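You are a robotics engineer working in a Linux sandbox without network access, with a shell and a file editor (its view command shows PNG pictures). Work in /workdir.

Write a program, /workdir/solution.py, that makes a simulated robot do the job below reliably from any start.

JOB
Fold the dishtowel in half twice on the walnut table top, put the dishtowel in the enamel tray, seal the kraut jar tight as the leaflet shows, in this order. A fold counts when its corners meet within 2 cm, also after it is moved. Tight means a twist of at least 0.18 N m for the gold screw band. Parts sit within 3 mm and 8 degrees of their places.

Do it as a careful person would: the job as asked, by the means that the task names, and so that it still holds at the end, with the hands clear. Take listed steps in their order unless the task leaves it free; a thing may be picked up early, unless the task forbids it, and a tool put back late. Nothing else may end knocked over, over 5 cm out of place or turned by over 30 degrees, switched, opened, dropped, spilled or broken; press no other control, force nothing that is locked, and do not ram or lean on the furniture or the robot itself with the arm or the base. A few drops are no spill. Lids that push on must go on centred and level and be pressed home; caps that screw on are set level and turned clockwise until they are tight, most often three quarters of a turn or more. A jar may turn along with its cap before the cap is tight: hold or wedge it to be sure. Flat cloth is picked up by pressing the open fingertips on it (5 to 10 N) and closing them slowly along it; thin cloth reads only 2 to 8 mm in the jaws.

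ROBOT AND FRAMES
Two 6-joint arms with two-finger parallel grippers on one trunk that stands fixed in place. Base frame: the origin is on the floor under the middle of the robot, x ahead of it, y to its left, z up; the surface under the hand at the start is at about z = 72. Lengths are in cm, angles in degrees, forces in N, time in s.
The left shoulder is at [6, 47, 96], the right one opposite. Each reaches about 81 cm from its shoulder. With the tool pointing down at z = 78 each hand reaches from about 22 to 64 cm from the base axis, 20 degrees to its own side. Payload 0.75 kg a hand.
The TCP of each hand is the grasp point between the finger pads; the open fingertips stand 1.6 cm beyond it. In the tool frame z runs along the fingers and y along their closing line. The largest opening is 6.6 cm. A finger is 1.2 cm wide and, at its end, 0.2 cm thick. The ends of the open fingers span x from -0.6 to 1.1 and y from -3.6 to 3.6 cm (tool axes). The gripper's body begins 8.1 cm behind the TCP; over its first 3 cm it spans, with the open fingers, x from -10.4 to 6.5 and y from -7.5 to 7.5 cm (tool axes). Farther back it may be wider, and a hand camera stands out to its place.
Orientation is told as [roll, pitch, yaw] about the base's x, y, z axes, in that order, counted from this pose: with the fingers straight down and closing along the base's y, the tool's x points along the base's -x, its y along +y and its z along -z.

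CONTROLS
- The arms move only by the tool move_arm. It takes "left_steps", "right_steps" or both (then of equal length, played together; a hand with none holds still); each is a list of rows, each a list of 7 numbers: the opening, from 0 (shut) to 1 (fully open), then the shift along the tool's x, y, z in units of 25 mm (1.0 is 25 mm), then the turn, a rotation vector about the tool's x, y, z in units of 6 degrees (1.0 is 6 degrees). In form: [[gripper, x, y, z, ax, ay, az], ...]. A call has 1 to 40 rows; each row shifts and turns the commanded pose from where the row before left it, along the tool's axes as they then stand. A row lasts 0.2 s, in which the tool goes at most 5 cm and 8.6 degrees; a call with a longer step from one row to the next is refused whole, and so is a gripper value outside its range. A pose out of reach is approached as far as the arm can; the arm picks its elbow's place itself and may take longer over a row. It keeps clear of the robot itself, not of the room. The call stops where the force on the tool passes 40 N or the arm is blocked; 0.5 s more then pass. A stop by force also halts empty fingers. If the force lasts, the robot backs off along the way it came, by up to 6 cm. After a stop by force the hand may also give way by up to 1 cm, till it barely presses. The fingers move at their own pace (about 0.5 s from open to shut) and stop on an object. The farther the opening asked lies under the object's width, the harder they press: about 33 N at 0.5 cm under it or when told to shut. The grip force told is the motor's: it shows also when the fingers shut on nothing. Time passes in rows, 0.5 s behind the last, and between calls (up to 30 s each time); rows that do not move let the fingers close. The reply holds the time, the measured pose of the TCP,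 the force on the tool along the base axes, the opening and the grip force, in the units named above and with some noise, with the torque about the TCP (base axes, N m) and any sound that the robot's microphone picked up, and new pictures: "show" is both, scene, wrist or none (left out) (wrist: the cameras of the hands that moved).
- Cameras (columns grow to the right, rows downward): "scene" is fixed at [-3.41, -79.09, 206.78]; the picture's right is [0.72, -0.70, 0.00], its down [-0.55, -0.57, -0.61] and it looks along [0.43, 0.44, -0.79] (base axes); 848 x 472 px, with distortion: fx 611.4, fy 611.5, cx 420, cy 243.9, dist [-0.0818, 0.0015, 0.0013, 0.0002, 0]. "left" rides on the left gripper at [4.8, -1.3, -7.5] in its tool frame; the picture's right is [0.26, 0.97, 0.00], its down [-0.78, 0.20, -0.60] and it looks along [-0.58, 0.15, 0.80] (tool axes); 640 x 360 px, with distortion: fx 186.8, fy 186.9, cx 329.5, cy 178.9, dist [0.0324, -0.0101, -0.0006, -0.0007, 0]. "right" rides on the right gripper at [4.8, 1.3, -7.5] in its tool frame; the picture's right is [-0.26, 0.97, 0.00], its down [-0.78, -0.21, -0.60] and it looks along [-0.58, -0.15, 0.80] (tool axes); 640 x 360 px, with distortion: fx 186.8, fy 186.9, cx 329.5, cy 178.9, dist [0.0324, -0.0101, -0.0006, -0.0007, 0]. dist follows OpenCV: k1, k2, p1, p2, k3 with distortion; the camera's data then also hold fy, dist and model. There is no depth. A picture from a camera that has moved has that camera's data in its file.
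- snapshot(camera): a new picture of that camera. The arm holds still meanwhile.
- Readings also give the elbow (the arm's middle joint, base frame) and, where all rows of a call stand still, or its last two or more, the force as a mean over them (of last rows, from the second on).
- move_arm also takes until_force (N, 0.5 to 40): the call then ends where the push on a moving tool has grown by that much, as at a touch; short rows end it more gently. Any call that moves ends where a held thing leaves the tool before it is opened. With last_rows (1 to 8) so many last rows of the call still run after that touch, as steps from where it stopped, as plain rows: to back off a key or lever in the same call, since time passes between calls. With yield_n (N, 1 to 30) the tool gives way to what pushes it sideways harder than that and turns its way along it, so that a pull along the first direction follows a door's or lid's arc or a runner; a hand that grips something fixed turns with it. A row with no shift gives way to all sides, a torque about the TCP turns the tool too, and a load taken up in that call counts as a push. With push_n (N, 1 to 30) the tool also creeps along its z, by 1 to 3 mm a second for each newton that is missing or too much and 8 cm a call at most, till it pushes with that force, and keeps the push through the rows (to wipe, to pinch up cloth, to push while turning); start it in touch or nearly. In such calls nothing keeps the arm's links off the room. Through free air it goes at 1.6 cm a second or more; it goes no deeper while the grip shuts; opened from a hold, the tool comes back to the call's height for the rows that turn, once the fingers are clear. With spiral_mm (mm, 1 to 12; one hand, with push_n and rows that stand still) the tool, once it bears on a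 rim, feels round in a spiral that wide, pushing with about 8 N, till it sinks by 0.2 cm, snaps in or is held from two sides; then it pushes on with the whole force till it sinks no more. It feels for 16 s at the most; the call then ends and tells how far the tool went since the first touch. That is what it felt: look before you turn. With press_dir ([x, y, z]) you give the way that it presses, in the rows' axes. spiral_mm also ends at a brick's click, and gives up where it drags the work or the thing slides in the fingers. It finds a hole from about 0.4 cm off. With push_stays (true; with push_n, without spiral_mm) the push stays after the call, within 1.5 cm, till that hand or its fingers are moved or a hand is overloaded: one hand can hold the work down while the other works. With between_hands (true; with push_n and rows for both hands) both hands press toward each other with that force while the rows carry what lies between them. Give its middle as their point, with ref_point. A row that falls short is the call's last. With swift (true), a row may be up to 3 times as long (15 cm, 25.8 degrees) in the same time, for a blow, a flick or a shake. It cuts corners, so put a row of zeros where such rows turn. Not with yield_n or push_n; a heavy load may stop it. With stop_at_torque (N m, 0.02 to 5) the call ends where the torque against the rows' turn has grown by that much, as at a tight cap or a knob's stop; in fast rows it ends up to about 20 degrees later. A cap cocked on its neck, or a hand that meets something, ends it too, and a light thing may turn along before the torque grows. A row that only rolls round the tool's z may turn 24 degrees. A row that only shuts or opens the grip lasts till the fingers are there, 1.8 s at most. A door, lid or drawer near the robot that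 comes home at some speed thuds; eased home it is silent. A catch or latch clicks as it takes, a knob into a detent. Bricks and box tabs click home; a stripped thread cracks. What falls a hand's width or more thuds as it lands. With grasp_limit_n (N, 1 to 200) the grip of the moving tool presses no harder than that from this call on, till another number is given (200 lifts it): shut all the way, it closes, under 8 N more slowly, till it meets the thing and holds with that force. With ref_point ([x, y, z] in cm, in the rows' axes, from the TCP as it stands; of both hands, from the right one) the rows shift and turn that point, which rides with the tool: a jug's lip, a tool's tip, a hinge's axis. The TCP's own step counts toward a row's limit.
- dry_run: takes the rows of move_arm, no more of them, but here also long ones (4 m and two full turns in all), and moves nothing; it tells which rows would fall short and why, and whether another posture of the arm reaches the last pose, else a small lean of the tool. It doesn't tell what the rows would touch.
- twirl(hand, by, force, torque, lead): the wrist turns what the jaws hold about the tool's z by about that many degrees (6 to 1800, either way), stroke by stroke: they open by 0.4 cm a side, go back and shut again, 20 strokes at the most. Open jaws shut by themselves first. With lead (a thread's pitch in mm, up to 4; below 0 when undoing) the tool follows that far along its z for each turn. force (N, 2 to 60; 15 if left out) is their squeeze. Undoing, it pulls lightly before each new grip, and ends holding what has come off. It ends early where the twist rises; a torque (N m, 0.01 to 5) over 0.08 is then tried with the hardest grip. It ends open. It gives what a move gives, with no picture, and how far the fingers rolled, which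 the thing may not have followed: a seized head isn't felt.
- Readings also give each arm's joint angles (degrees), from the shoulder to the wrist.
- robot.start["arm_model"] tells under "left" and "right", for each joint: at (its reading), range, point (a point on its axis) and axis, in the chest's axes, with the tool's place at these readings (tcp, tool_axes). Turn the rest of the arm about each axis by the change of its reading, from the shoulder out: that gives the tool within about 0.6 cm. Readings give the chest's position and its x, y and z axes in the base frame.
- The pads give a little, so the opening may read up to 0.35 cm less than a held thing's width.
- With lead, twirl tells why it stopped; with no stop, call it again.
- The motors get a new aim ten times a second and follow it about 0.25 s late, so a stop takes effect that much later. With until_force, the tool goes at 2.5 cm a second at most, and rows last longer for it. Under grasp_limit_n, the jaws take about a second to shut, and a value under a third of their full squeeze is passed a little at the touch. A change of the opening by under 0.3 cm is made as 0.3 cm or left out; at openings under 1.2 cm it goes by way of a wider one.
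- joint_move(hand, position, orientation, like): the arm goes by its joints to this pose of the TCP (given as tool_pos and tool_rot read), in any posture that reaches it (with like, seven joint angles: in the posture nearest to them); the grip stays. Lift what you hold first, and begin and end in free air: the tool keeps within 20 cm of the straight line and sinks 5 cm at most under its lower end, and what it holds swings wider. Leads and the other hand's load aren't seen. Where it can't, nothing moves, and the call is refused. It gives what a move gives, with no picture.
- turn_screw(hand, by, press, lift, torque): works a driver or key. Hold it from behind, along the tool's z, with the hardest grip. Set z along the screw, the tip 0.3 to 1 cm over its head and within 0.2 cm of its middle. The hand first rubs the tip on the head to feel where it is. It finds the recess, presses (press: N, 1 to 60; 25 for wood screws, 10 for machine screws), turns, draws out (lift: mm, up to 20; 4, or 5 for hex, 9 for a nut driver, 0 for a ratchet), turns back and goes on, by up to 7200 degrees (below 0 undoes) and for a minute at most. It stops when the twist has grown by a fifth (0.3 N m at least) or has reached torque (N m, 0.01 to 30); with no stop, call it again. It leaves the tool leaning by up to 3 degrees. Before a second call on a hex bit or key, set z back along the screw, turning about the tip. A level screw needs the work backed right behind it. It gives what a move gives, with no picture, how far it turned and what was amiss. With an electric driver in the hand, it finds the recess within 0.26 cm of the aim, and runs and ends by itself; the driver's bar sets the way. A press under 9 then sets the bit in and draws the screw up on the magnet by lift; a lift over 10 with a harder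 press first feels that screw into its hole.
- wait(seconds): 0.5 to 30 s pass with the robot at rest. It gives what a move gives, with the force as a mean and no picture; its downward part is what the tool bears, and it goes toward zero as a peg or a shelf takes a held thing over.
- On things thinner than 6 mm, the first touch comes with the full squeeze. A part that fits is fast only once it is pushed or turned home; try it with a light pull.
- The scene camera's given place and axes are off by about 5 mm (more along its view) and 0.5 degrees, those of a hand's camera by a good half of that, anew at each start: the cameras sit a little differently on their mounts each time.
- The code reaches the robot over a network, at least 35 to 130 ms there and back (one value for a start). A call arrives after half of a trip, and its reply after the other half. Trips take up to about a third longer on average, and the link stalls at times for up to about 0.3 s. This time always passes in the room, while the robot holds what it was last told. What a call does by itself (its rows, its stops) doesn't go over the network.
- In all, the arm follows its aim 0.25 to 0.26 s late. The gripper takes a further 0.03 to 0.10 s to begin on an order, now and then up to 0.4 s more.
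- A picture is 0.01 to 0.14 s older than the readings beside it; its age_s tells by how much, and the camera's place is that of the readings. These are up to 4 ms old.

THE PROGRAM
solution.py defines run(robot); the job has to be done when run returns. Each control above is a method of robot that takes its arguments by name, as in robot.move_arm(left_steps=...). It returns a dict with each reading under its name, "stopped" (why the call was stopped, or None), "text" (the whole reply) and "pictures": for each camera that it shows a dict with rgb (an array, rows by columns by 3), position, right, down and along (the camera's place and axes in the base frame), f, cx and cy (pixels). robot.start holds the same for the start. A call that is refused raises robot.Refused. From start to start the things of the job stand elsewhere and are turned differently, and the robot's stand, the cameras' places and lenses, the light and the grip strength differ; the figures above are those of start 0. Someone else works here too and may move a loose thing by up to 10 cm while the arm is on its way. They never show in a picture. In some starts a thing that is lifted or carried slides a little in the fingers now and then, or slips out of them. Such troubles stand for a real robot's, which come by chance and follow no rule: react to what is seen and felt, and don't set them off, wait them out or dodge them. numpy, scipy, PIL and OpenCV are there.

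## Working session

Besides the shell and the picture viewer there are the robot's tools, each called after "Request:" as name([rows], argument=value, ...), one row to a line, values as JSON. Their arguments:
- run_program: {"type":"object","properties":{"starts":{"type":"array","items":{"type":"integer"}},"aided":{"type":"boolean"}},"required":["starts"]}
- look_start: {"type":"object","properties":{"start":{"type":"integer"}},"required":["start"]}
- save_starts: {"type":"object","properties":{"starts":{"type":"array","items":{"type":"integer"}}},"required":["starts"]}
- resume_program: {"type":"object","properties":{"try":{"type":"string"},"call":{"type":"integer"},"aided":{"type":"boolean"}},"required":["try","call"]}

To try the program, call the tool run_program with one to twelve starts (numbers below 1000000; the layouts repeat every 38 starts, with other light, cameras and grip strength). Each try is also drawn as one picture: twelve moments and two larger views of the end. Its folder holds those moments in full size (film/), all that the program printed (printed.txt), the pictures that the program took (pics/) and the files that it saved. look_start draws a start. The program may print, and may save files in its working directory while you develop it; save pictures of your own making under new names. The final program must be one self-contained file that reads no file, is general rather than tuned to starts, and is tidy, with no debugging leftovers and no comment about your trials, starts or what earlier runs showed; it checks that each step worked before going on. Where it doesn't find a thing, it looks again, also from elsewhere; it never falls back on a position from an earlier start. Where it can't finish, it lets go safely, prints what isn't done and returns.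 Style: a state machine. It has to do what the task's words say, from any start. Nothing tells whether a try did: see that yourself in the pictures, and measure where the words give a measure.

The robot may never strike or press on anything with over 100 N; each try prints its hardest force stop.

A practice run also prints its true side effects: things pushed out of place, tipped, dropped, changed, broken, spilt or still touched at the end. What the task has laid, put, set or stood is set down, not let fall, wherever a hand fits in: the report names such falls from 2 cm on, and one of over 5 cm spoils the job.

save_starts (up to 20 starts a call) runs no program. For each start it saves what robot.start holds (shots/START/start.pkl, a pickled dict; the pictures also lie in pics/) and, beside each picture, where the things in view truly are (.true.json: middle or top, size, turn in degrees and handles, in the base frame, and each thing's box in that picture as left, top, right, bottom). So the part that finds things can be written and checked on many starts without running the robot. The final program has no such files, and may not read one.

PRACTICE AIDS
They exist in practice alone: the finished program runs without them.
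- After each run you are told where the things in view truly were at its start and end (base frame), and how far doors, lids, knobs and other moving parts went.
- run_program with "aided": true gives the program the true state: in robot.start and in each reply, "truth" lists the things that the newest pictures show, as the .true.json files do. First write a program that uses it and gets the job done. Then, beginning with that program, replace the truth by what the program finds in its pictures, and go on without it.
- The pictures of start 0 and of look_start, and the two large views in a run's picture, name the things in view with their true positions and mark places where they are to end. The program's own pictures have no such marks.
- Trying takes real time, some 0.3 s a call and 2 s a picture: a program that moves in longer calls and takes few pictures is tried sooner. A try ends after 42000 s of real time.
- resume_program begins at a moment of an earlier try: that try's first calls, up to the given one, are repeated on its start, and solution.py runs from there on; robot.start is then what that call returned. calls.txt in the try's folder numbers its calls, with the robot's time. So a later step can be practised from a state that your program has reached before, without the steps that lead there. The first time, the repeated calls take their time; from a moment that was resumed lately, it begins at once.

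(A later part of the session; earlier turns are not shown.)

```bash
cd /workdir && cat src/e_scene.py src/f_hand.py
```

```text
# ---------------------------------------------------------------- the scene

HAND_BOXES = (      # rail, camera stand, camera and wrist, by opposite corners in the tool's frame
    ((-3, -8, -11.5), (3, 8, -7.7)), ((-10.9, -2.6, -13), (-3, 2.6, -8)),
    ((3, -3.2, -10.5), (6.7, 3.2, -6.4)), ((-3.5, -3.5, -23), (3.5, 3.5, -17)))
PARTS_AREA = (18, 0), (82, 66)
SURE = 0.45     # merit from which a body counts as seen


@functools.cache
def hand_points(opening):
    """Points on the hand in the tool's frame, and the gap that each has to keep."""
    body = []
    for low, high in HAND_BOXES:
        ticks = [np.linspace(a, b, int((b - a) / 2) + 2) for a, b in zip(low, high)]
        points = np.stack(np.meshgrid(*ticks), -1).reshape(-1, 3)
        body.append(points[np.any((points == low) | (points == high), 1)])
    finger = np.vstack([np.linspace(a, b, 4, endpoint=False) for a, b in zip(FINGER_SECTIONS, FINGER_SECTIONS[1:])])
    finger = np.concatenate([finger, (finger + np.roll(finger, 1, 1)) / 2]).reshape(-1, 3) + Y * opening / 2
    points = np.vstack([finger, finger * [1, -1, 1]] + body)
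    return points, np.interp(points[:, 2], [-6, FINGER], [0.8, 0.15])


class Box:
    def __init__(self, middle, size, axes=np.eye(3)):
        self.middle, self.half, self.axes = np.array(middle, float), np.array(size) / 2, axes

    def size(self):
        return norm(self.half)

    def distance(self, points):
        return box_distance(np.abs((points - self.middle) @ self.axes) - self.half)


def find_rectangle(views, material, size, z, area):
    """Middle, axes and contrast of the patch of a material that is most like a rectangle of this size."""
    points = grid(*area, 0.5, z)
    likeness = from_above(views, points, material)[0]
    span = np.ceil(np.hypot(*size) / 2) + 3
    offsets, found = grid((-span, -span), (span + 0.1, span + 0.1), 0.5, 0), []
    for heading in range(-90, 90, 2):
        beyond = (np.abs(offsets @ turn(UP * heading))[..., :2] - np.divide(size, 2)).max(-1)
        weights = np.clip(-2 * beyond, -1, 1) * np.exp(-np.abs(beyond) / 3) * (beyond < 3)
        weights /= np.where(weights > 0, weights.clip(0).sum(), (-weights).clip(0).sum())
        contrast = cv2.filter2D(likeness, -1, weights, borderType=cv2.BORDER_CONSTANT)
        found.append((points.reshape(-1, 3)[contrast.argmax()], turn(UP * heading), contrast.max()))
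    return max(found, key=lambda rectangle: rectangle[2])


def find_leaflet(features):
    """Boxes round the leaning leaflet and its foot, from the features that lie in its plane."""
    points = features[np.all((features > (52, -50, TABLE + 2)) & (features < (98, 50, TABLE + 27)), 1)]
    if len(points) < 12:
        raise Trouble("the leaflet is not to be seen")
    a, b, c = points[np.random.default_rng(0).integers(len(points), size=(3, 400))]
    normals = unit(np.cross(b - a, c - a))
    near = np.abs(normals @ points.T - np.sum(normals * a, 1)[:, None]) < 0.5
    points = points[near[np.argmax(near.sum(1) * (np.abs(normals[:, 0]) > 0.7))]]
    normal = np.linalg.svd(points - points.mean(0))[2][2]
    axes = turn(UP * bearing(normal * np.sign(normal[0])))
    sheet = axes @ turn(Y * 30)
    edges = np.percentile(points @ sheet[:, 1], (1, 99))
    middle = sheet @ [np.median(points @ sheet[:, 0]), edges.mean(), 0]
    middle += sheet[:, 2] * (TABLE + 13.5 - middle[2]) / sheet[2, 2]
    width = 44 + abs(edges[1] - edges[0] - 40)
    return {"leaflet": Box(middle, (1.5, width, 32), sheet),
            "leaflet foot": Box(at_height(middle + 2 * axes[:, 0], TABLE), (21, width, 2), axes)}


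class Scene:
    """Where the things are."""

    def __init__(self):
        self.bodies = {}
        self.boxes = {"trunk": Box((0, 0, 41), (35, 200, 83))}

    def others(self):
        return list(self.bodies.values())

    def gaps(self, points, without=()):
        """How far each point is from the nearest thing."""
        middle, gaps = points.mean(0), np.full(len(points), 12.0)
        span = norm(points - middle).max() + 4
        for name, thing in (self.bodies | self.boxes).items():
            if name not in without and norm(thing.middle - middle) < span + thing.size():
                gaps = np.minimum(gaps, thing.distance(points))
        return gaps

    def room(self, pose, opening, without=(), load=None):
        """The room that a hand and its load have to spare at a pose."""
        points, needs = hand_points(round(opening, 1))
        points = points @ pose[1].T + pose[0]
        if (over_table := np.min(points[:, 2] - TABLE - needs + needs.min())) < 0:
            return over_table
        room = np.min(self.gaps(points, without) - needs)
        return min(room, self.gaps(load.carried(pose).hull(), without).min()) if load else room

    def search(self, name, views, area=PARTS_AREA, least=SURE - 0.15):
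        """Look for a body in an area of the table and note it if it is there. Returns whether it is."""
        others = [body for body in self.others() if body.name != name]
        fits = [identify(name, spot, views, others) for spot in likely_spots(name, views, *area, 3)]
        for fit in fits:
            fit.merit -= 0.3 * any(body.distance(fit.middle) < 0 and body.merit > fit.merit for body in others)
        best = max(fits, key=lambda fit: fit.merit, default=None)
        if best and best.merit > least:
            self.bodies[name] = best
            return True
        return False

    def add_board(self, views):
        middle, axes, contrast = find_rectangle(views, "board", (19, 8), TABLE + 1, PARTS_AREA)
        if contrast < 0.15:
            raise Trouble("the parts board is not to be seen")
        gasket = self.bodies.get("gasket")
        along = axes[:, 0] * (np.sign((gasket.foot - middle) @ axes[:, 0]) if gasket else 1)
        for name, shift, size in (("board", 0, (19.4, 8.4, 2)), ("peg", 6, (4.2, 4.2, 5.2)),
                                  ("bung holder", -0.7, (2.2, 2.2, 4)), ("chamber holder", -6.3, (2.8, 2.8, 6))):
            self.boxes[name] = Box(at_height(middle + shift * along, TABLE), size, axes)

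    def add_tray(self, views):
        middle, axes, contrast = find_rectangle(views, "lid", (27, 22), TABLE + 2.5, ((20, -72), (84, -8)))
        if contrast < 0.08:
            raise Trouble("the tray is not to be seen")
        self.boxes["tray"] = Box(at_height(middle, TABLE), (27, 22, 5), axes)

    def mind_hand(self, pose):
        """Count the hand that holds still among the things."""
        for k, (low, high) in enumerate(HAND_BOXES + (((-2, -5.5, -8), (2, 5.5, FINGER)),)):
            self.boxes[f"hand {k}"] = Box(pose[0] + pose[1] @ np.add(low, high) / 2, np.subtract(high, low) + 1, pose[1])


# ---------------------------------------------------------------- handling the round things

GRIPS = {       # radius, the stretch of the body's height that the fingertips may take, and the force
    "jar": (2.55, 10.2, 11.2, 200), "weight": (0.475, 0.95, 2.0, 20), "gasket": (2.55, 0.13, 0.4, 14),
    "lid": (1.19, 1.1, 2.0, 20), "band": (2.88, 0.5, 1.5, 200), "bung": (1.1, 1.15, 1.6, 12),
    "chamber": (1.6, 2.0, 3.6, 16), "bell": (0.95, 2.2, 2.7, 10), "cap": (1.9, 0.4, 1.2, 14),
}
OVERVIEW = ((33, 18), (31, 36), (35, 53), (52, 53), (66, 47), (49, 35), (64, 28), (50, 16))


def grip_opening(name):
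    return min(2 * GRIPS[name][0] + 1.4, JAWS)


def nominal_load(name, slant):
    """A body in the frame of a tool that grips it at this angle to its axis."""
    _, low, high, _ = GRIPS[name]
    axis = UP @ tool_axes(0, slant)
    height = (low + high) / 2 + ((high - low) / 2 - 0.62 * abs(axis[0])) * axis[2]
    beyond = (UP - axis * axis[2]) * 0.55 / max(abs(axis[0]), 0.5)
    return Body(name, FINGER * UP - beyond - axis * height, axis)


def bringing(load, target, axes):
    """The tool pose, turned as little as can be from these axes, that has its load at a target."""
    axes = swing(axes @ load.axis, target.axis) @ axes
    return target.foot - axes @ load.foot, axes


class Handler:
    """Moves the hands among the things, and the round things with the left hand."""

    def __init__(self, rig, scene):
        self.rig, self.scene, self.arm = rig, scene, rig.left
        self.load = None        # the body in the left hand, in the tool's frame

    def load_of(self, arm):
        return self.load if arm is self.arm else None

    def plan_for(self, arm):
        self.scene.mind_hand(next(other for other in self.rig.arms if other is not arm).goal)

    def hopping(self, way, margins, openings, load):
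        """The poses of a way, raised where they would have less room than the margins."""
        lifts, steps = np.zeros(len(way)), np.arange(len(way))
        for k in steps:
            while lifts[k] < 20:
                lack = margins[k] - min(self.scene.room(raised(way[k], lifts[k]), width, load=load) for width in openings)
                if lack <= 0:
                    break
                lifts[k] += max(lack, 0.5)
        lifts = np.max(lifts - 2.0 * np.maximum(np.abs(steps - steps[:, None]) - 1, 0), 1)
        return [raised(step, lift) for step, lift in zip(way, lifts)]

    def travel(self, arm, pose, opening=None, look=False):
        """Take a hand to a pose, over whatever is in the way."""
        self.plan_for(arm)
        start, opening = arm.goal, arm.opening if opening is None else opening
        load = self.load_of(arm)
        count = int(max(norm(pose[0] - start[0]) / 2.7, arm.turn_to(pose) / 6.4)) + 1
        way, arm.goal = [start] + arm.path(pose, count), start
        margins = [min(1.5, *(norm(p[:2] - end[:2]) / 2 + norm(turn_of(axes.T @ r)) / 12 - 0.3 for end, axes in (start, pose)))
                   for p, r in way]
        way = self.hopping(way, margins, [arm.width] if load else [arm.width, opening], load)
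        for position, axes in way[1:-1]:
            position -= unit(at_height(position - arm.shoulder, 0)) * max(0, 3 - arm.stretch(position, axes))
        way = way[int(way[0][0][2] == start[0][2]):] + [pose] * int(way[-1][0][2] > pose[0][2] + 0.01)
        plans = {arm: [(*step, opening) for step in way]}
        return self.rig.move_and_look(plans, speed=20)[0] if look else self.rig.move(plans, speed=20, still=1)

    def viewpoint(self, arm, spot, distance, steep, heading):
        """A pose that sees a spot, as near as can be to this angle from the vertical and this heading."""
        self.plan_for(arm)
        sight = unit((1.8, 0, FINGER) - arm.mount[0])
        options = itertools.product(range(-180, 180, 15), range(-45, 46, 15), (0, 4, 8))
        for spin, lean, more in sorted(options, key=lambda o: abs(o[0]) / 4 + abs(o[1]) + 4 * o[2]):
            axes = tool_axes(heading + spin, steep + lean - angle(sight, UP))
            pose = spot - axes @ (arm.mount[0] + sight * (distance + more)), axes
            if arm.stretch(*pose) > 4 and self.scene.room(pose, JAWS, load=self.load_of(arm)) > 1.5 and arm.reaches(*pose):
                return pose
        raise Trouble("there is no way to look at " + str(spot.round()))

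    def look_at(self, arm, *sight):
        return self.travel(arm, self.viewpoint(arm, *sight), None if self.load_of(arm) else JAWS, look=True)

    def overview(self):
        return [self.look_at(self.arm, np.array([x, y, TABLE]), 27, 5, 100 if x > 45 else 60) for x, y in OVERVIEW]

    def inspect(self, name):
        """Look at a body from close by, and search for it if it is not where it was."""
        last = self.scene.bodies.get(name)
        for distance, span in ((16, 2), (25, 14)) * bool(last):
            heading = bearing(last.middle - self.arm.shoulder)
            views = [self.look_at(self.arm, last.middle, distance, 22, heading + spin) for spin in (60, -15)]
            if self.scene.search(name, views, (last.middle - span - 6, last.middle + span + 6), SURE):
                return self.scene.bodies[name]
        self.scene.bodies.pop(name, None)
        if self.scene.search(name, self.overview()):
            raise Trouble(f"the {name} is somewhere else")
        raise Trouble(f"the {name} is not to be found")

    def strain(self, load, pose):
        """By how much the arm is too straight: there its friction reads as a force that stops it."""
        return max(0, (11 if load.name == "jar" else 5.5) - self.arm.stretch(*pose))

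    def best_pose(self, load, target, heading, without=()):
        """A roomy and reachable tool pose that has a load at a target, near a heading; or None."""
        self.plan_for(self.arm)
        frame = turn(UP * bearing(target.axis)) @ turn(Y * target.lean)
        opening, options = grip_opening(load.name), []
        for spin in range(0, 360, 12):
            pose = bringing(load, target, frame @ tool_axes(spin) @ swing(load.axis, -UP))
            if angle(pose[1][:, 2], -UP) < 62 and abs(pose[1][2, 1]) < 0.3 and self.arm.stretch(*pose) > 2.5:
                room = min(self.scene.room(raised(pose, lift), opening, (load.name, *without)) for lift in (0, 4))
                cost = abs(wrap(bearing(np.cross(pose[1][:, 1], UP)) - heading)) / 90 - 3 * min(room, 0.6)
                cost += self.strain(load, pose) / 4
                options += [(cost, pose)] * bool(room > 0)
        return next((pose for _, pose in sorted(options, key=lambda option: option[0])
                     if self.arm.reaches(*pose) and self.arm.reaches(*raised(pose, 4))), None)

    def grasps(self, body, limit=180, without=("peg",)):
        """Ways to pick a body up, as pairs of the load that it makes and the tool's pose; the best first."""
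        found = []
        for slant in sorted({*range(-180, 181, 10), -15, -5, 5, 15}):
            if abs(slant) <= limit and abs(abs(slant) - body.lean) <= 50:
                load = nominal_load(body.name, slant)
                if pose := self.best_pose(load, body, bearing(body.middle - self.arm.shoulder) + 30, without):
                    found.append((abs(slant) + 7 * self.strain(load, pose), load, pose))
        return [grasp[1:] for grasp in sorted(found, key=lambda grasp: grasp[0])]

    def pick(self, load, pose):
        """Pick a body up and hold it just clear of where it was."""
        rig, arm, name = self.rig, self.arm, load.name
        body, (radius, _, _, force) = self.scene.bodies[name], GRIPS[name]
        hover = body.hull()[:, 2].max() + 1.2 - (pose[0] + FINGER * pose[1][:, 2])[2]
        view = self.travel(arm, raised(pose, hover), grip_opening(name), look=True)
        others, slack = self.scene.others(), (1, 1, 0.08) + ((1, 1, 5) if 12 < body.lean < 168 else (0.1, 0.1, 0.1))
        body = body.aligned([view], others, 0.8).fitted([view], others, slack)
        log('low look', describe(body)) #DEV
        if body.merit < SURE - 0.3 * (name == "jar"):
            raise Trouble(f"the {name} is no longer there")
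        pose = bringing(load, body, pose[1])
        rig.move({arm: [raised(pose, hover - 0.6)]}, speed=6, still=1)
        rig.settle([arm], 0.15, 2)
        rig.move({arm: [pose]}, speed=5, still=1)
        rig.settle([arm], 0.08, 3)
        load = body.seen_from(arm.pose)
        log('at grasp', round(arm.error(), 2), load.foot, arm.force) #DEV
        rig.grip([arm], 0, 0, grasp_limit_n=force)
        log('gripped', arm.width) #DEV
        if not radius < arm.width < 2 * radius + 0.3:
            self.release(name)
            raise Trouble(f"the {name} is not in the fingers")
        self.load = load.moved(-Y * load.middle[1])
        del self.scene.bodies[name]

    def held(self):
        return self.load.carried(self.arm.pose)

    def measure_load(self, views, base=()):
        """Fit the load to the views; it may have slid in the fingers."""
        name, frame, others = self.load.name, self.arm.pose[1], self.scene.others()
        fit = self.held().fitted(views, others, (0.1, 0.1, 0.1, 0.5, 1.5, 0.5), (3, 2, 2, 1.5, 1.5), frame)
        if fit.merit < 0.75:
            guesses = [self.held().moved(0, turn(frame[:, 1] * lean)).aligned(views, others, 1.0, frame[:, [0, 2, 1]])
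                       for lean in (0, -8, 8, -18, 18)]
            slid = max(guesses, key=lambda guess: guess.merit).fitted(views, others, (0.5, 0.1, 0.5, 1, 8, 1), frame=frame)
            fit = slid if slid.merit > fit.merit + 0.06 else fit
        self.load = fit.seen_from(self.arm.pose)
        log('load', self.load.foot, self.load.axis, 'merit', round(fit.merit, 2), 'w', self.arm.width, describe(fit)) #DEV
        if self.arm.width < GRIPS[name][0]:
            raise Trouble(f"the {name} has slipped out")

    def release(self, name, gap=1.2):
        """Open the fingers and draw the hand up."""
        opening = min(max(self.arm.width, 2 * GRIPS[name][0]) + gap, JAWS)
        if self.load:
            self.scene.bodies[name], self.load = self.held(), None
        self.rig.grip([self.arm], opening, opening)
        self.rig.move({self.arm: [raised(self.arm.pose, 1.0)]}, speed=4, free=False)
        self.rig.move({self.arm: [raised(self.arm.goal, 3.5)]}, speed=8, still=1)

    def free_spots(self, name, avoid):
        """Places on the table within easy reach and away from a point, the best first."""
        spots = grid((self.scene.near_edge + 4, 12), (58, 56), 2.0, TABLE + 0.5).reshape(-1, 3)
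        gaps = self.scene.gaps(spots, (name,))
        reach, last = norm((spots - self.arm.shoulder)[:, :2]), self.scene.bodies[name].middle
        cost = 0.05 * norm(spots - last) + np.maximum(7 - gaps, 0) + 0.3 * np.maximum(np.abs(reach - 42) - 7, 0)
        cost += 0.6 * np.maximum(16 - norm(spots - avoid), 0)
        return spots[np.argsort(cost)[:9:3]]

    def relay(self, body, leans, avoid):
        """Put a body down at a handier place, with the first of these leans that can be had."""
        grasps, spots = self.grasps(body), self.free_spots(body.name, avoid)
        for lean, (load, pose), spot, spin in itertools.product(leans, grasps, spots, (0, 180, 90, -90)):
            heading = bearing(spot - self.arm.shoulder)
            target = Body(body.name, spot, turn(np.cross(UP, toward(heading + spin)) * lean) @ UP).resting(TABLE)
            if (lean or not spin) and abs(angle(load.axis, -UP) - lean) < 50 and (down := self.best_pose(load, target, heading)):
                self.pick(load, pose)
                return self.put_down(target, down[1])
        raise Trouble(f"there is no way to move the {body.name}")

    def lift(self):
        self.measure_load(self.rig.move_and_look({self.arm: [raised(self.arm.goal, 1.8)]}, speed=5))

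    def put_down(self, target, axes):
        self.lift()
        self.measure_load([self.travel(self.arm, raised(bringing(self.load, target, axes), 1.5), look=True)])
        pose = bringing(self.load, target, axes)
        self.rig.move({self.arm: [raised(pose, 0.3)]}, speed=5, still=1)
        self.rig.settle([self.arm], 0.1, 2)
        self.rig.move({self.arm: [(*raised(pose, -0.1), None, -UP)]}, speed=3, free=False, still=1)
        self.release(target.name)

    def jar_route(self):
        """Points along a way among the things to a place where both hands can work at the jar."""
        jar = self.scene.bodies["jar"]
        points = grid((self.scene.near_edge + 6, -8), (78, 50), 1.0, TABLE + 1.2)
        index, points = np.arange(points[..., 0].size).reshape(points.shape[:2]), points.reshape(-1, 3)
        gaps = self.scene.gaps(points, ("jar",)) - jar.radius
        reach = norm((points - self.arm.shoulder)[:, :2])
        toll = np.interp(gaps, (0.3, 0.7, 2), (40, 6, 1)) + np.interp(reach, (58, 70, 74), (0, 2, 200))
        a, b = np.hstack([[index[:-1, 1:-1].ravel(), np.roll(index, (-i, -j), (0, 1))[:-1, 1:-1].ravel()]
                          for i, j in ((0, 1), (1, 0), (1, 1), (1, -1))])
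        graph = sparse.csr_matrix(((toll[a] + toll[b]) / 2 * norm(points[a] - points[b]), (a, b)), (len(points),) * 2)
        way, previous = sparse.csgraph.dijkstra(graph, False, norm(points - jar.foot).argmin(), True)
        cost = (0.03 * way + np.maximum(reach - 49, 0) ** 2 / 4 + np.maximum(8 - gaps, 0) ** 2 / 3 + 0.3 * np.maximum(points[:, 0] - 46, 0)
                + 0.5 * np.maximum(norm((points - self.rig.right.shoulder)[:, :2]) - 72, 0))
        route = [cost.argmin()]
        while previous[route[0]] >= 0:
            route.insert(0, previous[route[0]])
        return ndimage.uniform_filter1d(np.vstack([jar.foot, points[route]]), 3, 0, mode="nearest")

    def move_jar(self):
        rig, arm, jar = self.rig, self.arm, self.inspect("jar")
        route = self.jar_route()
        for name in PARTS:
            if name in self.scene.bodies and norm((self.scene.bodies[name].middle - route[-1])[:2]) < 11 and name != "gasket":
                self.relay(self.inspect(name), (0, 90), route[-1])
        route = self.jar_route()
        log('route', route[0], route[-1], len(route)) #DEV
        for load, pose in self.grasps(jar, 50):
            way = [bringing(load, Body("jar", at_height(point, jar.foot[2])), pose[1]) for point in route[::-2][::-1]]
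            if all(arm.reaches(*raised(step, 4)) and self.scene.room(step, JAWS, ("jar",)) > 0.5 for step in way):
                break
        else:
            raise Trouble("there is no way to move the jar")
        self.pick(load, pose)
        down = at_height(way[-1][0], arm.goal[0][2]), arm.goal[1]
        way = [(at_height(position, down[0][2] + 0.7), down[1]) for position, _ in [arm.goal] + way]
        way = [(*step, None, 6 * UP) for step in self.hopping(way, [0.4] * len(way), [arm.width], self.load)]
        log('jar lifts', max(w[0][2] for w in way) - down[0][2]) #DEV
        rig.move({arm: way[:1]}, speed=3, free=False, still=1)
        log('jar up', arm.pose[0] - arm.goal[0]) #DEV
        rig.move({arm: way[1:]}, speed=9, free=False, still=1)
        log('jar there', arm.pose[0] - arm.goal[0], arm.width, arm.force) #DEV
        rig.move({arm: [(*down, None, -UP)]}, speed=2, free=False, still=2)
        self.release("jar")
```

```bash
cd /workdir && cat src/g_seal.py dev/z1.py dev/harness.py
```

```text
# ---------------------------------------------------------------- sealing the jar

SEATS = {       # what a part goes on, the height over that one's foot where it enters, how far it is led in, where it ends
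    "weight": ("jar", 11.5, 2.3, 9.2), "gasket": ("jar", 11.5, 0, 11.2), "lid": ("jar", 11.5, 0, 11.15),
    "band": ("lid", 0.9, 1.0, -0.75), "bung": ("lid", 2.0, 1.0, 1.0), "chamber": ("bung", 1.9, 1.5, 0.35),
    "bell": ("chamber", 5.1, 2.1, 2.3), "cap": ("chamber", 5.1, 0.6, 4.3),
}
TIGHT = 0.24        # N m, with a margin over what the leaflet asks for


class Sealer:
    """Fits the parts to the jar with the left hand, while the right hand's camera watches from the side."""

    def __init__(self, handler):
        self.handler, self.rig, self.scene, self.arm = handler, handler.rig, handler.scene, handler.arm
        self.stack = ["jar"]                # the jar and what is fitted to it
        self.side_shift = np.zeros(3)       # by how much the two arms disagree at the jar
        self.turned, self.idle_twist = 0, None

    @property
    def part(self):
        return PARTS[len(self.stack) - 1]

    def landmarks(self):
        return [self.scene.bodies[name] for name in self.stack if name not in ("weight", "bell")]

    def occluders(self):
        return self.scene.others() + ([self.handler.held()] if self.handler.load else [])

    def shift_stack(self, shift):
        for name in {*self.stack, *PARTS[len(self.stack) - 1:][:1]} & set(self.scene.bodies):
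            if name in self.stack or self.scene.bodies[name].foot[2] > TABLE + 8:
                self.scene.bodies[name] = self.scene.bodies[name].moved(shift)

    def target(self, height):
        return Body(self.part, self.scene.bodies[SEATS[self.part][0]].at(height))

    def height(self):
        return self.handler.held().foot[2] - self.target(0).foot[2]

    def holding(self, height):
        return bringing(self.handler.load, self.target(height), self.arm.goal[1])

    def upright(self, point, spin):
        """The pose of a vertical tool with its fingertips at a point."""
        return point + UP * FINGER, tool_axes(bearing(point - self.arm.shoulder) + spin)

    def take_post(self, distance):
        right, spot = self.rig.right, self.scene.bodies["jar"].at(13)
        pose = self.handler.viewpoint(right, spot, distance, 76, bearing(spot - right.shoulder) + 25)
        if norm(pose[0] - right.goal[0]) > 2:
            self.handler.travel(right, pose, JAWS)

    def look_down(self):
        """Two views from opposite sides, in which the camera's own errors cancel."""
        jar, load = self.scene.bodies["jar"], self.handler.load
        top = max(body.at(body.height)[2] for body in self.scene.others() if norm((body.foot - jar.foot)[:2]) < 3)
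        pose = self.upright(at_height(jar.foot, top + 3.4 + (load.foot[2] - FINGER if load else 0)), 60)
        views = [self.handler.travel(self.arm, pose, None if load else JAWS, look=True)]
        self.rig.roll(self.arm, 180)
        views.append(self.rig.look(self.arm))
        self.rig.roll(self.arm, -180)
        for view in views * bool(load):
            view.mask(load.carried(view.tool).hull())
        return views

    def locate(self):
        """Find out exactly where the jar and what is on it stand. Returns the views."""
        for _ in range(3):
            before, views = self.scene.bodies["jar"], self.look_down()
            for span in (3.2, 0.6, 0.15):
                shift, merit = best_shift(self.landmarks(), views, self.scene.others(), span)
                self.shift_stack(shift)
            jar = self.scene.bodies["jar"]
            log('locate', jar.foot - before.foot, round(merit, 2), describe(jar)) #DEV
            if merit < 0.3:
                try:
                    before = self.handler.inspect("jar")
                finally:
                    found, self.scene.bodies["jar"] = self.scene.bodies.get("jar", jar), jar
                    self.shift_stack(at_height(found.foot - jar.foot, 0))
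            elif norm(jar.foot - before.foot) < 1.0:
                for body in self.landmarks()[-2:]:
                    lean = 3 if body.name == "chamber" else 0.1
                    self.scene.bodies[body.name] = body.fitted(views, self.scene.others(), (0.2, 0.2, 0.03, lean, lean, 0.1), (2, 2, 1.5))
                return views
        raise Trouble("the jar does not keep its place")

    def side_view(self):
        """The right hand's view, made to agree with the left hand on where the jar is."""
        self.take_post(25)
        side = self.rig.look(self.rig.right)
        side.eye = side.eye + self.side_shift
        side.mask_finger(self.arm.pose, self.arm.width, np.sign((side.eye - self.arm.pose[0]) @ self.arm.pose[1][:, 1]))
        for span in (0.6, 0.12):
            shift, merit = best_shift(self.landmarks(), [side], self.occluders(), span, side.axes)
            side.eye, self.side_shift = side.eye - shift, self.side_shift - shift
        log('side', self.side_shift, round(merit, 2)) #DEV
        return side

    def fetch(self):
        handler, name = self.handler, self.part
        self.take_post(36)
        for _ in range(3):
            body = self.scene.bodies.get(name)
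            on_jar = body and body.foot[2] > TABLE + 8
            body = body if on_jar else handler.inspect(name)
            log('inspected', describe(body)) #DEV
            limit = {"weight": 0, "band": 0, "gasket": 40, "chamber": 60}.get(name, 60 if body.lean > 30 else 20)
            heading = bearing(self.target(0).foot - self.arm.shoulder) + (155 if name == "band" else 40)
            for load, pose in handler.grasps(body, limit, self.stack if on_jar else ("peg",) * (name == "gasket")):
                if over := handler.best_pose(load, self.target(SEATS[name][1]), heading, self.stack):
                    handler.pick(load, pose)
                    handler.lift()
                    return handler.travel(self.arm, bringing(handler.load, self.target(SEATS[name][1] + 1.6), over[1]))
            handler.relay(body, (0, 90) if body.lean < 120 else (90, 100), self.scene.bodies["jar"].foot)
        raise Trouble(f"the {name} cannot be taken as it lies")

    def line_up(self, afresh):
        """Hold the part just over its place, having made sure that the jar is still there."""
        rig, arm, handler, entry = self.rig, self.arm, self.handler, SEATS[self.part][1]
        axes = arm.goal[1]
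        for _ in range(2):
            if afresh:
                self.locate()
                handler.travel(arm, bringing(handler.load, self.target(entry + 1.6), axes))
            self.take_post(25)
            above = rig.move_and_look({arm: [self.holding(entry + 0.8)]}, speed=4)[0]
            shift, merit = best_shift(self.landmarks(), [above], self.occluders(), 1.2)
            before, side = self.side_shift, self.side_view()
            log('still there', shift, round(merit, 2), self.side_shift - before) #DEV
            keep(self, [above, side], self.scene.bodies[SEATS[self.part][0]]) #DEV
            if afresh or (norm(shift) < 0.45 and merit > 0.15 and norm(self.side_shift - before) < 0.3):
                break
            afresh = True
        handler.measure_load([above, side])
        rig.move({arm: [self.holding(entry + 0.25)]}, speed=3, still=1)
        rig.settle([arm], 0.05, 4)

    def insert(self):
        """Lower the part onto its place and stir it about until it sinks in."""
        rig, arm, handler = self.rig, self.arm, self.handler
        _, entry, depth, _ = SEATS[self.part]
        st = lambda tag: log(tag, handler.held().foot - self.target(entry).foot, arm.force, true_offset(self.part)) #DEV
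        st('over') #DEV
        pose = self.holding(entry - min(depth, 0.25))
        rig.move({arm: [pose, (*pose, None, -UP * 1.5 * bool(depth))]}, speed=2, free=False, still=2)
        st('down') #DEV
        if not depth:
            return
        for k, radius in enumerate(np.linspace(0.25, 0.7, 7)):
            if self.height() < entry - 0.2:
                break
            foot = handler.held().foot
            rig.play({arm: arm.stirring_rows(foot, 0.7 * at_height(self.target(0).foot - foot, 0), radius, 137 * k)})
            st(f'stir {radius:.2f}') #DEV
        if self.height() < entry - 0.2:
            pose = at_height(arm.pose[0], self.holding(entry - depth)[0][2]), arm.goal[1]
            rig.move({arm: [pose, (*pose, None, -UP * (1.5 if self.part in ("weight", "bell") else 4))]}, speed=2, free=False, still=2)
            st('sunk') #DEV
        if self.height() > entry - max(0.3, depth - 0.45):
            raise Trouble(f"the {self.part} does not go in")

    def let_go(self):
        """Release the part, which is then taken to lie in its place."""
        off = at_height(self.handler.held().foot - self.target(0).foot, 0)
        self.rig.move({self.arm: [(self.arm.pose[0], self.arm.goal[1])]}, speed=2, free=False, still=1)
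        self.handler.release(self.part, 0.6 if self.part == "weight" else 1.2)
        if self.part == "band":
            self.shift_stack(off)
        self.scene.bodies[self.part] = self.target(SEATS[self.part][3])
        log('let go', true_offset(self.part)) #DEV

    def twist(self, degrees, pace, push):
        """Turn the band while pressing the jar to the table. Returns the twist beyond that of running free."""
        rig, arm = self.rig, self.arm
        rig.move({arm: [(arm.pose[0] - 0.2 * UP, arm.goal[1], None, -UP * push)]}, speed=2, free=False, still=1, may_stop=True)
        before, height = arm.q[5], arm.pose[0][2]
        rig.roll(arm, degrees, pace, stop_at_torque=TIGHT + 0.1)
        self.turned += abs(arm.q[5] - before)
        if self.idle_twist is None:
            self.idle_twist = np.clip(arm.torque[2], 0.05, 0.2)
        log('twist', degrees, push, round(arm.q[5]), round(arm.pose[0][2] - height, 2), round(self.height(), 2), arm.torque, arm.force, TAP.T['gold screw band']['yaw'], TAP.T['kraut jar']['yaw'], true_offset('band')) #DEV
        if self.height() < -1.55 or arm.width < 5:
            raise Trouble("the fingers have slid on the band")
        return TIGHT if rig.stopped and "torque" in rig.stopped else arm.torque[2] - self.idle_twist

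    def screw(self):
        """One stroke of screwing the band on. Returns whether it is tight."""
        rig, arm, handler = self.rig, self.arm, self.handler
        if not handler.load:
            band = self.scene.bodies["band"]
            self.scene.bodies["band"] = band = band.moved(UP * max(0.6 - self.turned / 850, 0))
            rig.roll(arm, min(arm.q[5] - 155, -1))
            handler.pick(nominal_load("band", 0), self.upright(band.at(0.5), 155))
            self.shift_stack(at_height(handler.held().foot - self.target(0).foot, 0))
        tight = False
        while arm.q[5] > -140 and not tight:
            if self.twist(min(arm.q[5] + 160, 60 if self.turned > 300 else 110), 15, 6) > 0.09 or self.turned > 620:
                for push in (12, 15, 18):
                    if tight := arm.q[5] > -150 and self.twist(15, 4, push) >= TIGHT:
                        break
        self.let_go()
        return tight and self.turned > 240

    def centre(self):
        """Squeeze the part together with the neck, which is just as wide, so that it drops into place."""
        rig, arm, jar = self.rig, self.arm, self.scene.bodies["jar"]
        rig.move({arm: [(*self.upright(jar.at(14.5), 60), JAWS)]}, still=1)
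        for spin in (60, 0, -60):
            rig.move({arm: [self.upright(jar.at(10.4), spin)]}, speed=10, still=1)
            rig.grip([arm], 0, 0, grasp_limit_n=14)
            rig.grip([arm], JAWS)
        rig.move({arm: [raised(arm.goal, 4)]}, speed=10)
        log('centred', true_offset(self.part)) #DEV

    def press_home(self, body, most):
        """Push a part in with the fingertips on its top. Returns whether it was heard to snap."""
        rig, arm = self.rig, self.arm
        pose, heard = self.upright(body.at(body.height), 60), False
        rig.move({arm: [(*raised(pose, 3), 1.0 * (body.name != "chamber")), raised(pose, 1.2)]}, speed=8, still=1)
        rig.settle([arm], 0.08, 3)
        for push in range(2, most + 1, 4):
            reply = rig.move({arm: [(*pose, None, -UP * push)]}, speed=3, free=False, still=2, may_stop=True)
            log('push', push, arm.pose[0] - pose[0], arm.force, true_offset(self.part)) #DEV
            if (heard := "heard" in reply) or rig.stopped or arm.force[2] > 34:
                break
        rig.move({arm: [(arm.pose[0], pose[1]), raised(pose, 3)]}, speed=6, free=False)
        return heard

    def examine(self):
        """The part as it is seen to lie on the jar, and how far that is from its place."""
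        views = self.locate() + [self.side_view()]
        keep(self, views[1:], self.scene.bodies[SEATS[self.part][0]]) #DEV
        others, place = self.scene.others(), self.target(SEATS[self.part][3])
        body = place.aligned(views[:2], others, 1.0).aligned(views, others, 0.6, np.eye(3)[:, [2, 0, 1]])
        body = body.fitted(views, others, (0.2, 0.2, 0.2, 3, 3, 3))
        log('examined', body.middle - place.middle, describe(body), true_offset(self.part)) #DEV
        return body, body.middle - place.middle

    def finish(self):
        """Check that the part is in its place, and help it there if it is not."""
        name, home = self.part, self.part != "cap"
        for _ in range(3):
            body, off = self.examine()
            if name != "weight" and body.merit < 0.25:
                del self.scene.bodies[name]
                raise Trouble(f"the {name} is not on the jar")
            placed = name == "weight" or (norm(off[:2]) < (0.4 if name == "bell" else 0.25) and abs(off[2]) < 0.35 and body.lean < 7)
            if placed and home:
                if name != "weight":
                    self.scene.bodies[name] = body if name == "chamber" else Body(name, at_height(body.foot, body.foot[2] - off[2]))
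                return self.stack.append(name)
            self.scene.bodies[name] = body
            if name in ("gasket", "lid"):
                self.centre()
            elif name in ("bung", "chamber", "cap") and norm(off[:2]) < 0.5 and body.lean < 15:
                home = self.press_home(body, 26 if name == "cap" else 6) or home or self.arm.force[2] > 30
            else:
                break
        raise Trouble(f"the {name} does not sit right")
PUSH,TORQUE={0:(12,.3),3:(16,.3),6:(16,.5),4:(20,.4)}.get(START,(16,.35))
def dump_towel(rig,h,views):
    R=rig.right; c,A,k=find_rectangle(views,'towel',(30,40),72.2,((15,-40),(75,35))); h.scene.near_edge=c[0]-17
    p=at_height(c+[-2,-14,0],TABLE+.2+FINGER); B=tool_axes(90,0); tray=h.scene.boxes['tray'].middle
    h.travel(R,(p+UP*3,B),6)
    for k in range(3):
        rig.move({R:[(p,B,6),(p,B,None,-UP*10)]},speed=5,free=False,still=1); rig.grip([R],4,2,0,0); rig.move({R:[(p+UP*3,B)]},speed=6,free=False,may_stop=True)
        if R.width>.1: break
    q=np.array([min(tray[0],50),tray[1]-6,84]); rig.move({R:[(p+[0,-8,8],B),(q,B),(q+[0,-8,-2],B)]},free=False,may_stop=True); rig.grip([R],JAWS); rig.move({R:[(np.array([36,-30,95.]),tool_axes(60,20))]})
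def start_job(tap):
    rig=new_rig(tap); scene,views=cached_calibration(rig); h=Handler(rig,scene); L,R=rig.arms
    rig.move({R:[(np.array([34,-24,96.]),tool_axes(45,10))]})
    views=h.overview()
    for n in ['jar']+PARTS: log(describe(scene.bodies[n]) if scene.search(n,views) else 'MISSING '+n)
    scene.add_board(views); log('board',scene.boxes['board'].middle,tap.T.get(NAMES['board'],{}).get('centre'))
    return rig,scene,h,views
def experiment(tap):
    rig,scene,h,views=start_job(tap); L,R=rig.arms
    views=views+[h.look_at(R,np.array([45,-8,72.]),32,10,60)]
    dump_towel(rig,h,views)
    for k in range(4):
        try: h.move_jar(); break
        except Trouble as e:
            log('TROUBLE',e); h.release('jar')
    s=Sealer(h); s.measure_stack(s.look_down())
    for n in PARTS:
        log('=====',n)
        for k in range(3):
            try: s.fit(n); break
            except Trouble as e:
                log('TROUBLE',e)
                if h.load:
                    if L.width>.3: raise
                    h.load=None; scene.search(n,h.overview())
        else: return


# ================================================================ DEV HARNESS
import os, pickle, time, traceback
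np.set_printoptions(precision=2, suppress=True, linewidth=200)
START = int(os.getcwd().split("start")[-1].split("_")[0]) if "start" in os.getcwd() else -1
LOGF = open('log.txt', 'w') if START >= 0 else None
NAMES=dict(weight='stoneware pickle weight',gasket='orange jar gasket',lid='white airlock lid',band='gold screw band',bung='black rubber bung',chamber='clear airlock chamber',bell='green airlock bell',cap='red airlock cap',jar='kraut jar',board='airlock parts board',tray='enamel tray',towel='dishtowel',leaflet='kraut jar leaflet',table='walnut table top')
class Tap:
    def __init__(s, r): s.r = r; s.start = r.start; s.Refused = r.Refused; s.log = [('start', {}, r.start, None)]; s.last = r.start; s.T = {}; s.rig = None; s.up(r.start); s.kept = []
    def up(s, r):
        for t in r.get('truth') or []: s.T[t['name']] = t
    def __getattr__(s, n):
        def f(**k):
            r = getattr(s.r, n)(**k); s.up(r)
            s.log.append((n, k, r, [(a.aim.copy(), a.goal, a.band.copy()) for a in s.rig.arms] if s.rig else None))
            if 'time_s' in r: s.last = r
            if r.get('stopped'): log('   STOP', r['stopped'][:150])
            for key in r:
                if 'out of reach' in key: log('   SHORT', key[:10], str(r[key])[:200])
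                if any(w in key for w in ('sound', 'heard', 'click', 'microphone')): log('   SOUND', key, r[key])
            return r
        return f
TAP = None
def log(*a):
    if LOGF: print(f"[{len(TAP.log)-1} t{TAP.last['time_s']:.0f}]" if TAP else '', *a, file=LOGF, flush=True)
def describe(b):
    t = TAP.T.get(NAMES.get(b.name))
    return f"{b.name} {b.middle.round(1)} lean {b.lean:.0f} m{b.merit:.2f}" + (f" err {b.middle - t['centre']} T{t['tilt']}" if t else '')
def true_offset(n):
    t, j = TAP.T.get(NAMES[n]), TAP.T.get('kraut jar')
    return t and j and f"{np.subtract(t['centre'], j['centre'])[:2]} z{t['foot_top_z'][0] - 72:.1f} T{t['tilt']}"
def keep(sealer, views, base):
    h = sealer.handler
    TAP.kept.append((len(TAP.log) - 1, sealer.part, base.name, [(v.arm.name, v.eye.copy()) for v in views], {n: (b.foot, b.axis) for n, b in h.scene.bodies.items()}, h.load and (h.held().foot, h.held().axis)))
def cached_calibration(rig, force=False):
    f = f'/workdir/dev/cal/{START}.v2'
    if os.path.exists(f) and not force:
        cal, features, tray = pickle.load(open(f, 'rb')); views = []
        for a, c in zip(rig.arms, cal): a.offsets, a.sag, a.mount, a.white = c
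    else:
        views = survey(rig); features = calibrate(rig.arms, views)
        for a in rig.arms: balance_white(a, views)
        s = Scene(); s.add_tray(views); tray = s.boxes['tray']; tray = tray.middle, tray.half * 2, tray.axes
        pickle.dump(([(a.offsets, a.sag, a.mount, a.white) for a in rig.arms], features, tray), open(f, 'wb'))
    pickle.dump([(a.offsets, a.sag, a.mount) for a in rig.arms], open('cal.pkl', 'wb'))
    for a in rig.arms: a.goal = a.pose
    scene = Scene(); scene.boxes |= find_leaflet(features); scene.boxes['tray'] = Box(*tray)
    return scene, views
def run(robot):
    global TAP
    TAP = Tap(robot)
    try: experiment(TAP)
    except Exception: log(traceback.format_exc()); print(traceback.format_exc()[-300:])
    finally: pickle.dump(TAP.log, open('log.pkl', 'wb')); pickle.dump(TAP.kept, open('kept.pkl', 'wb'))
def new_rig(tap):
    tap.rig = Rig(tap); return tap.rig
```

```bash
cd /workdir; cat dev/x6.py; ls runs/024_start4 runs/024_start4/pics | head -70
```

```text
def fold2(rig,kind,F=13,w0=6.3,w1=5.5):
    L,R=rig.arms; l,r,u,v=frame(); c=(l+r).mean(0)/2; crease=c-u*14.3; hd=bearing(u)
    far,near=(L,R) if c[1]>-2 and L.reaches(*tip_pose(crease+u*13,tool_axes(hd))) else (R,L); side=1 if far is L else -1
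    P={near:crease+u*2.3,far:crease+u*13}; A={near:tool_axes(hd,28),far:tool_axes(hd,0)}
    log('fold2',kind,far.name,P[near],P[far],[can(a,tip_pose(P[a],A[a])) for a in P])
    at=lambda a,z,w=None,y=0,push=0:(*tip_pose(at_height(P[a]+v*y,TABLE+z),A[a]),w,-UP*push)
    rig.move({a:[at(a,12,w0,14 if a is L else -14),at(a,8,w0)] for a in P},show='both')
    if kind=='G3':
        rig.move({a:[at(a,3.5)] for a in P})
        if not pinch(rig,{near:(P[near],A[near])},w0,F,base=.4,lift=4,hover=3): return
    elif not pinch(rig,{a:(P[a],A[a]) for a in P},w0,F,base=.4,lift=3): return
    again=[far] if kind=='G1' else [far,near]
    rig.move({a:[at(a,1.3)] for a in ([near] if kind=='G3' else P)},speed=5,free=False)
    rig.grip(again,3,w1,show='both'); cl('opened',rig)
    rig.move({a:[at(a,.4),at(a,.4,push=2)] for a in again},speed=4,free=False,show='both'); rig.grip(again,3.5,1.5,0,0)
    if rig.stopped: rig.grip(again,0,0)
    rig.move({a:[at(a,3)] for a in P},speed=5,free=False,show='both'); cl('regrip',rig)
    h=17.5; mid=(P[near]+P[far])/2; dz=1. if kind=='G1' else 0
    grips={a:((P[a]-mid)*1.05+UP*(dz/2 if a is near else -dz/2),A[a]) for a in P}
    plan,dphi,d,end=carry_plan(grips,u,h,[side*t for t in(90,75,60,45)],np.array(TAP.T0))
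    hang_and_lay(rig,grips,mid,plan,dphi,d,end,h)
    release(rig,rig.arms,w=3.5,d=d*(d[0]>0)); cl('end2',rig); log(spread())
    return d,end
def experiment(tap):
    rig=new_rig(tap); cached_calibration(rig); L,R=rig.arms; rig.call('snapshot',camera='scene'); tap.T0=corners().mean(0)
    kind={3:'G1',13:'G1',5:'G1',4:'G2',6:'G2',10:'G2',8:'G3',14:'G3'}[START]
    if fold1(rig) is None: return
    fold2(rig,kind)
    rig.move({L:[(np.array([30,40,100.]),tool_axes(-45))],R:[(np.array([30,-20,95.]),tool_axes(45,10))]},show='both')
runs/024_start4:
cal.pkl
calls.txt
film
film.png
kept.pkl
log.pkl
log.txt
pics
printed.txt
solution.py

runs/024_start4/pics:
000_left.json
000_left.png
000_right.json
000_right.png
000_scene.json
000_scene.png
001_scene.json
001_scene.png
011_left.json
011_left.png
011_right.json
011_right.png
011_scene.json
011_scene.png
012_scene.json
012_scene.png
014_left.json
014_left.png
014_right.json
014_right.png
014_scene.json
014_scene.png
024_left.json
024_left.png
024_scene.json
024_scene.png
027_left.json
027_left.png
027_scene.json
027_scene.png
033_left.json
033_left.png
033_right.json
033_right.png
033_scene.json
033_scene.png
036_left.json
036_left.png
036_right.json
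036_right.png
036_scene.json
036_scene.png
037_scene.json
037_scene.png
039_left.json
039_left.png
039_right.json
039_right.png
039_scene.json
039_scene.png
041_right.json
041_right.png
043_right.json
043_right.png
044_right.json
044_right.png
046_right.json
```

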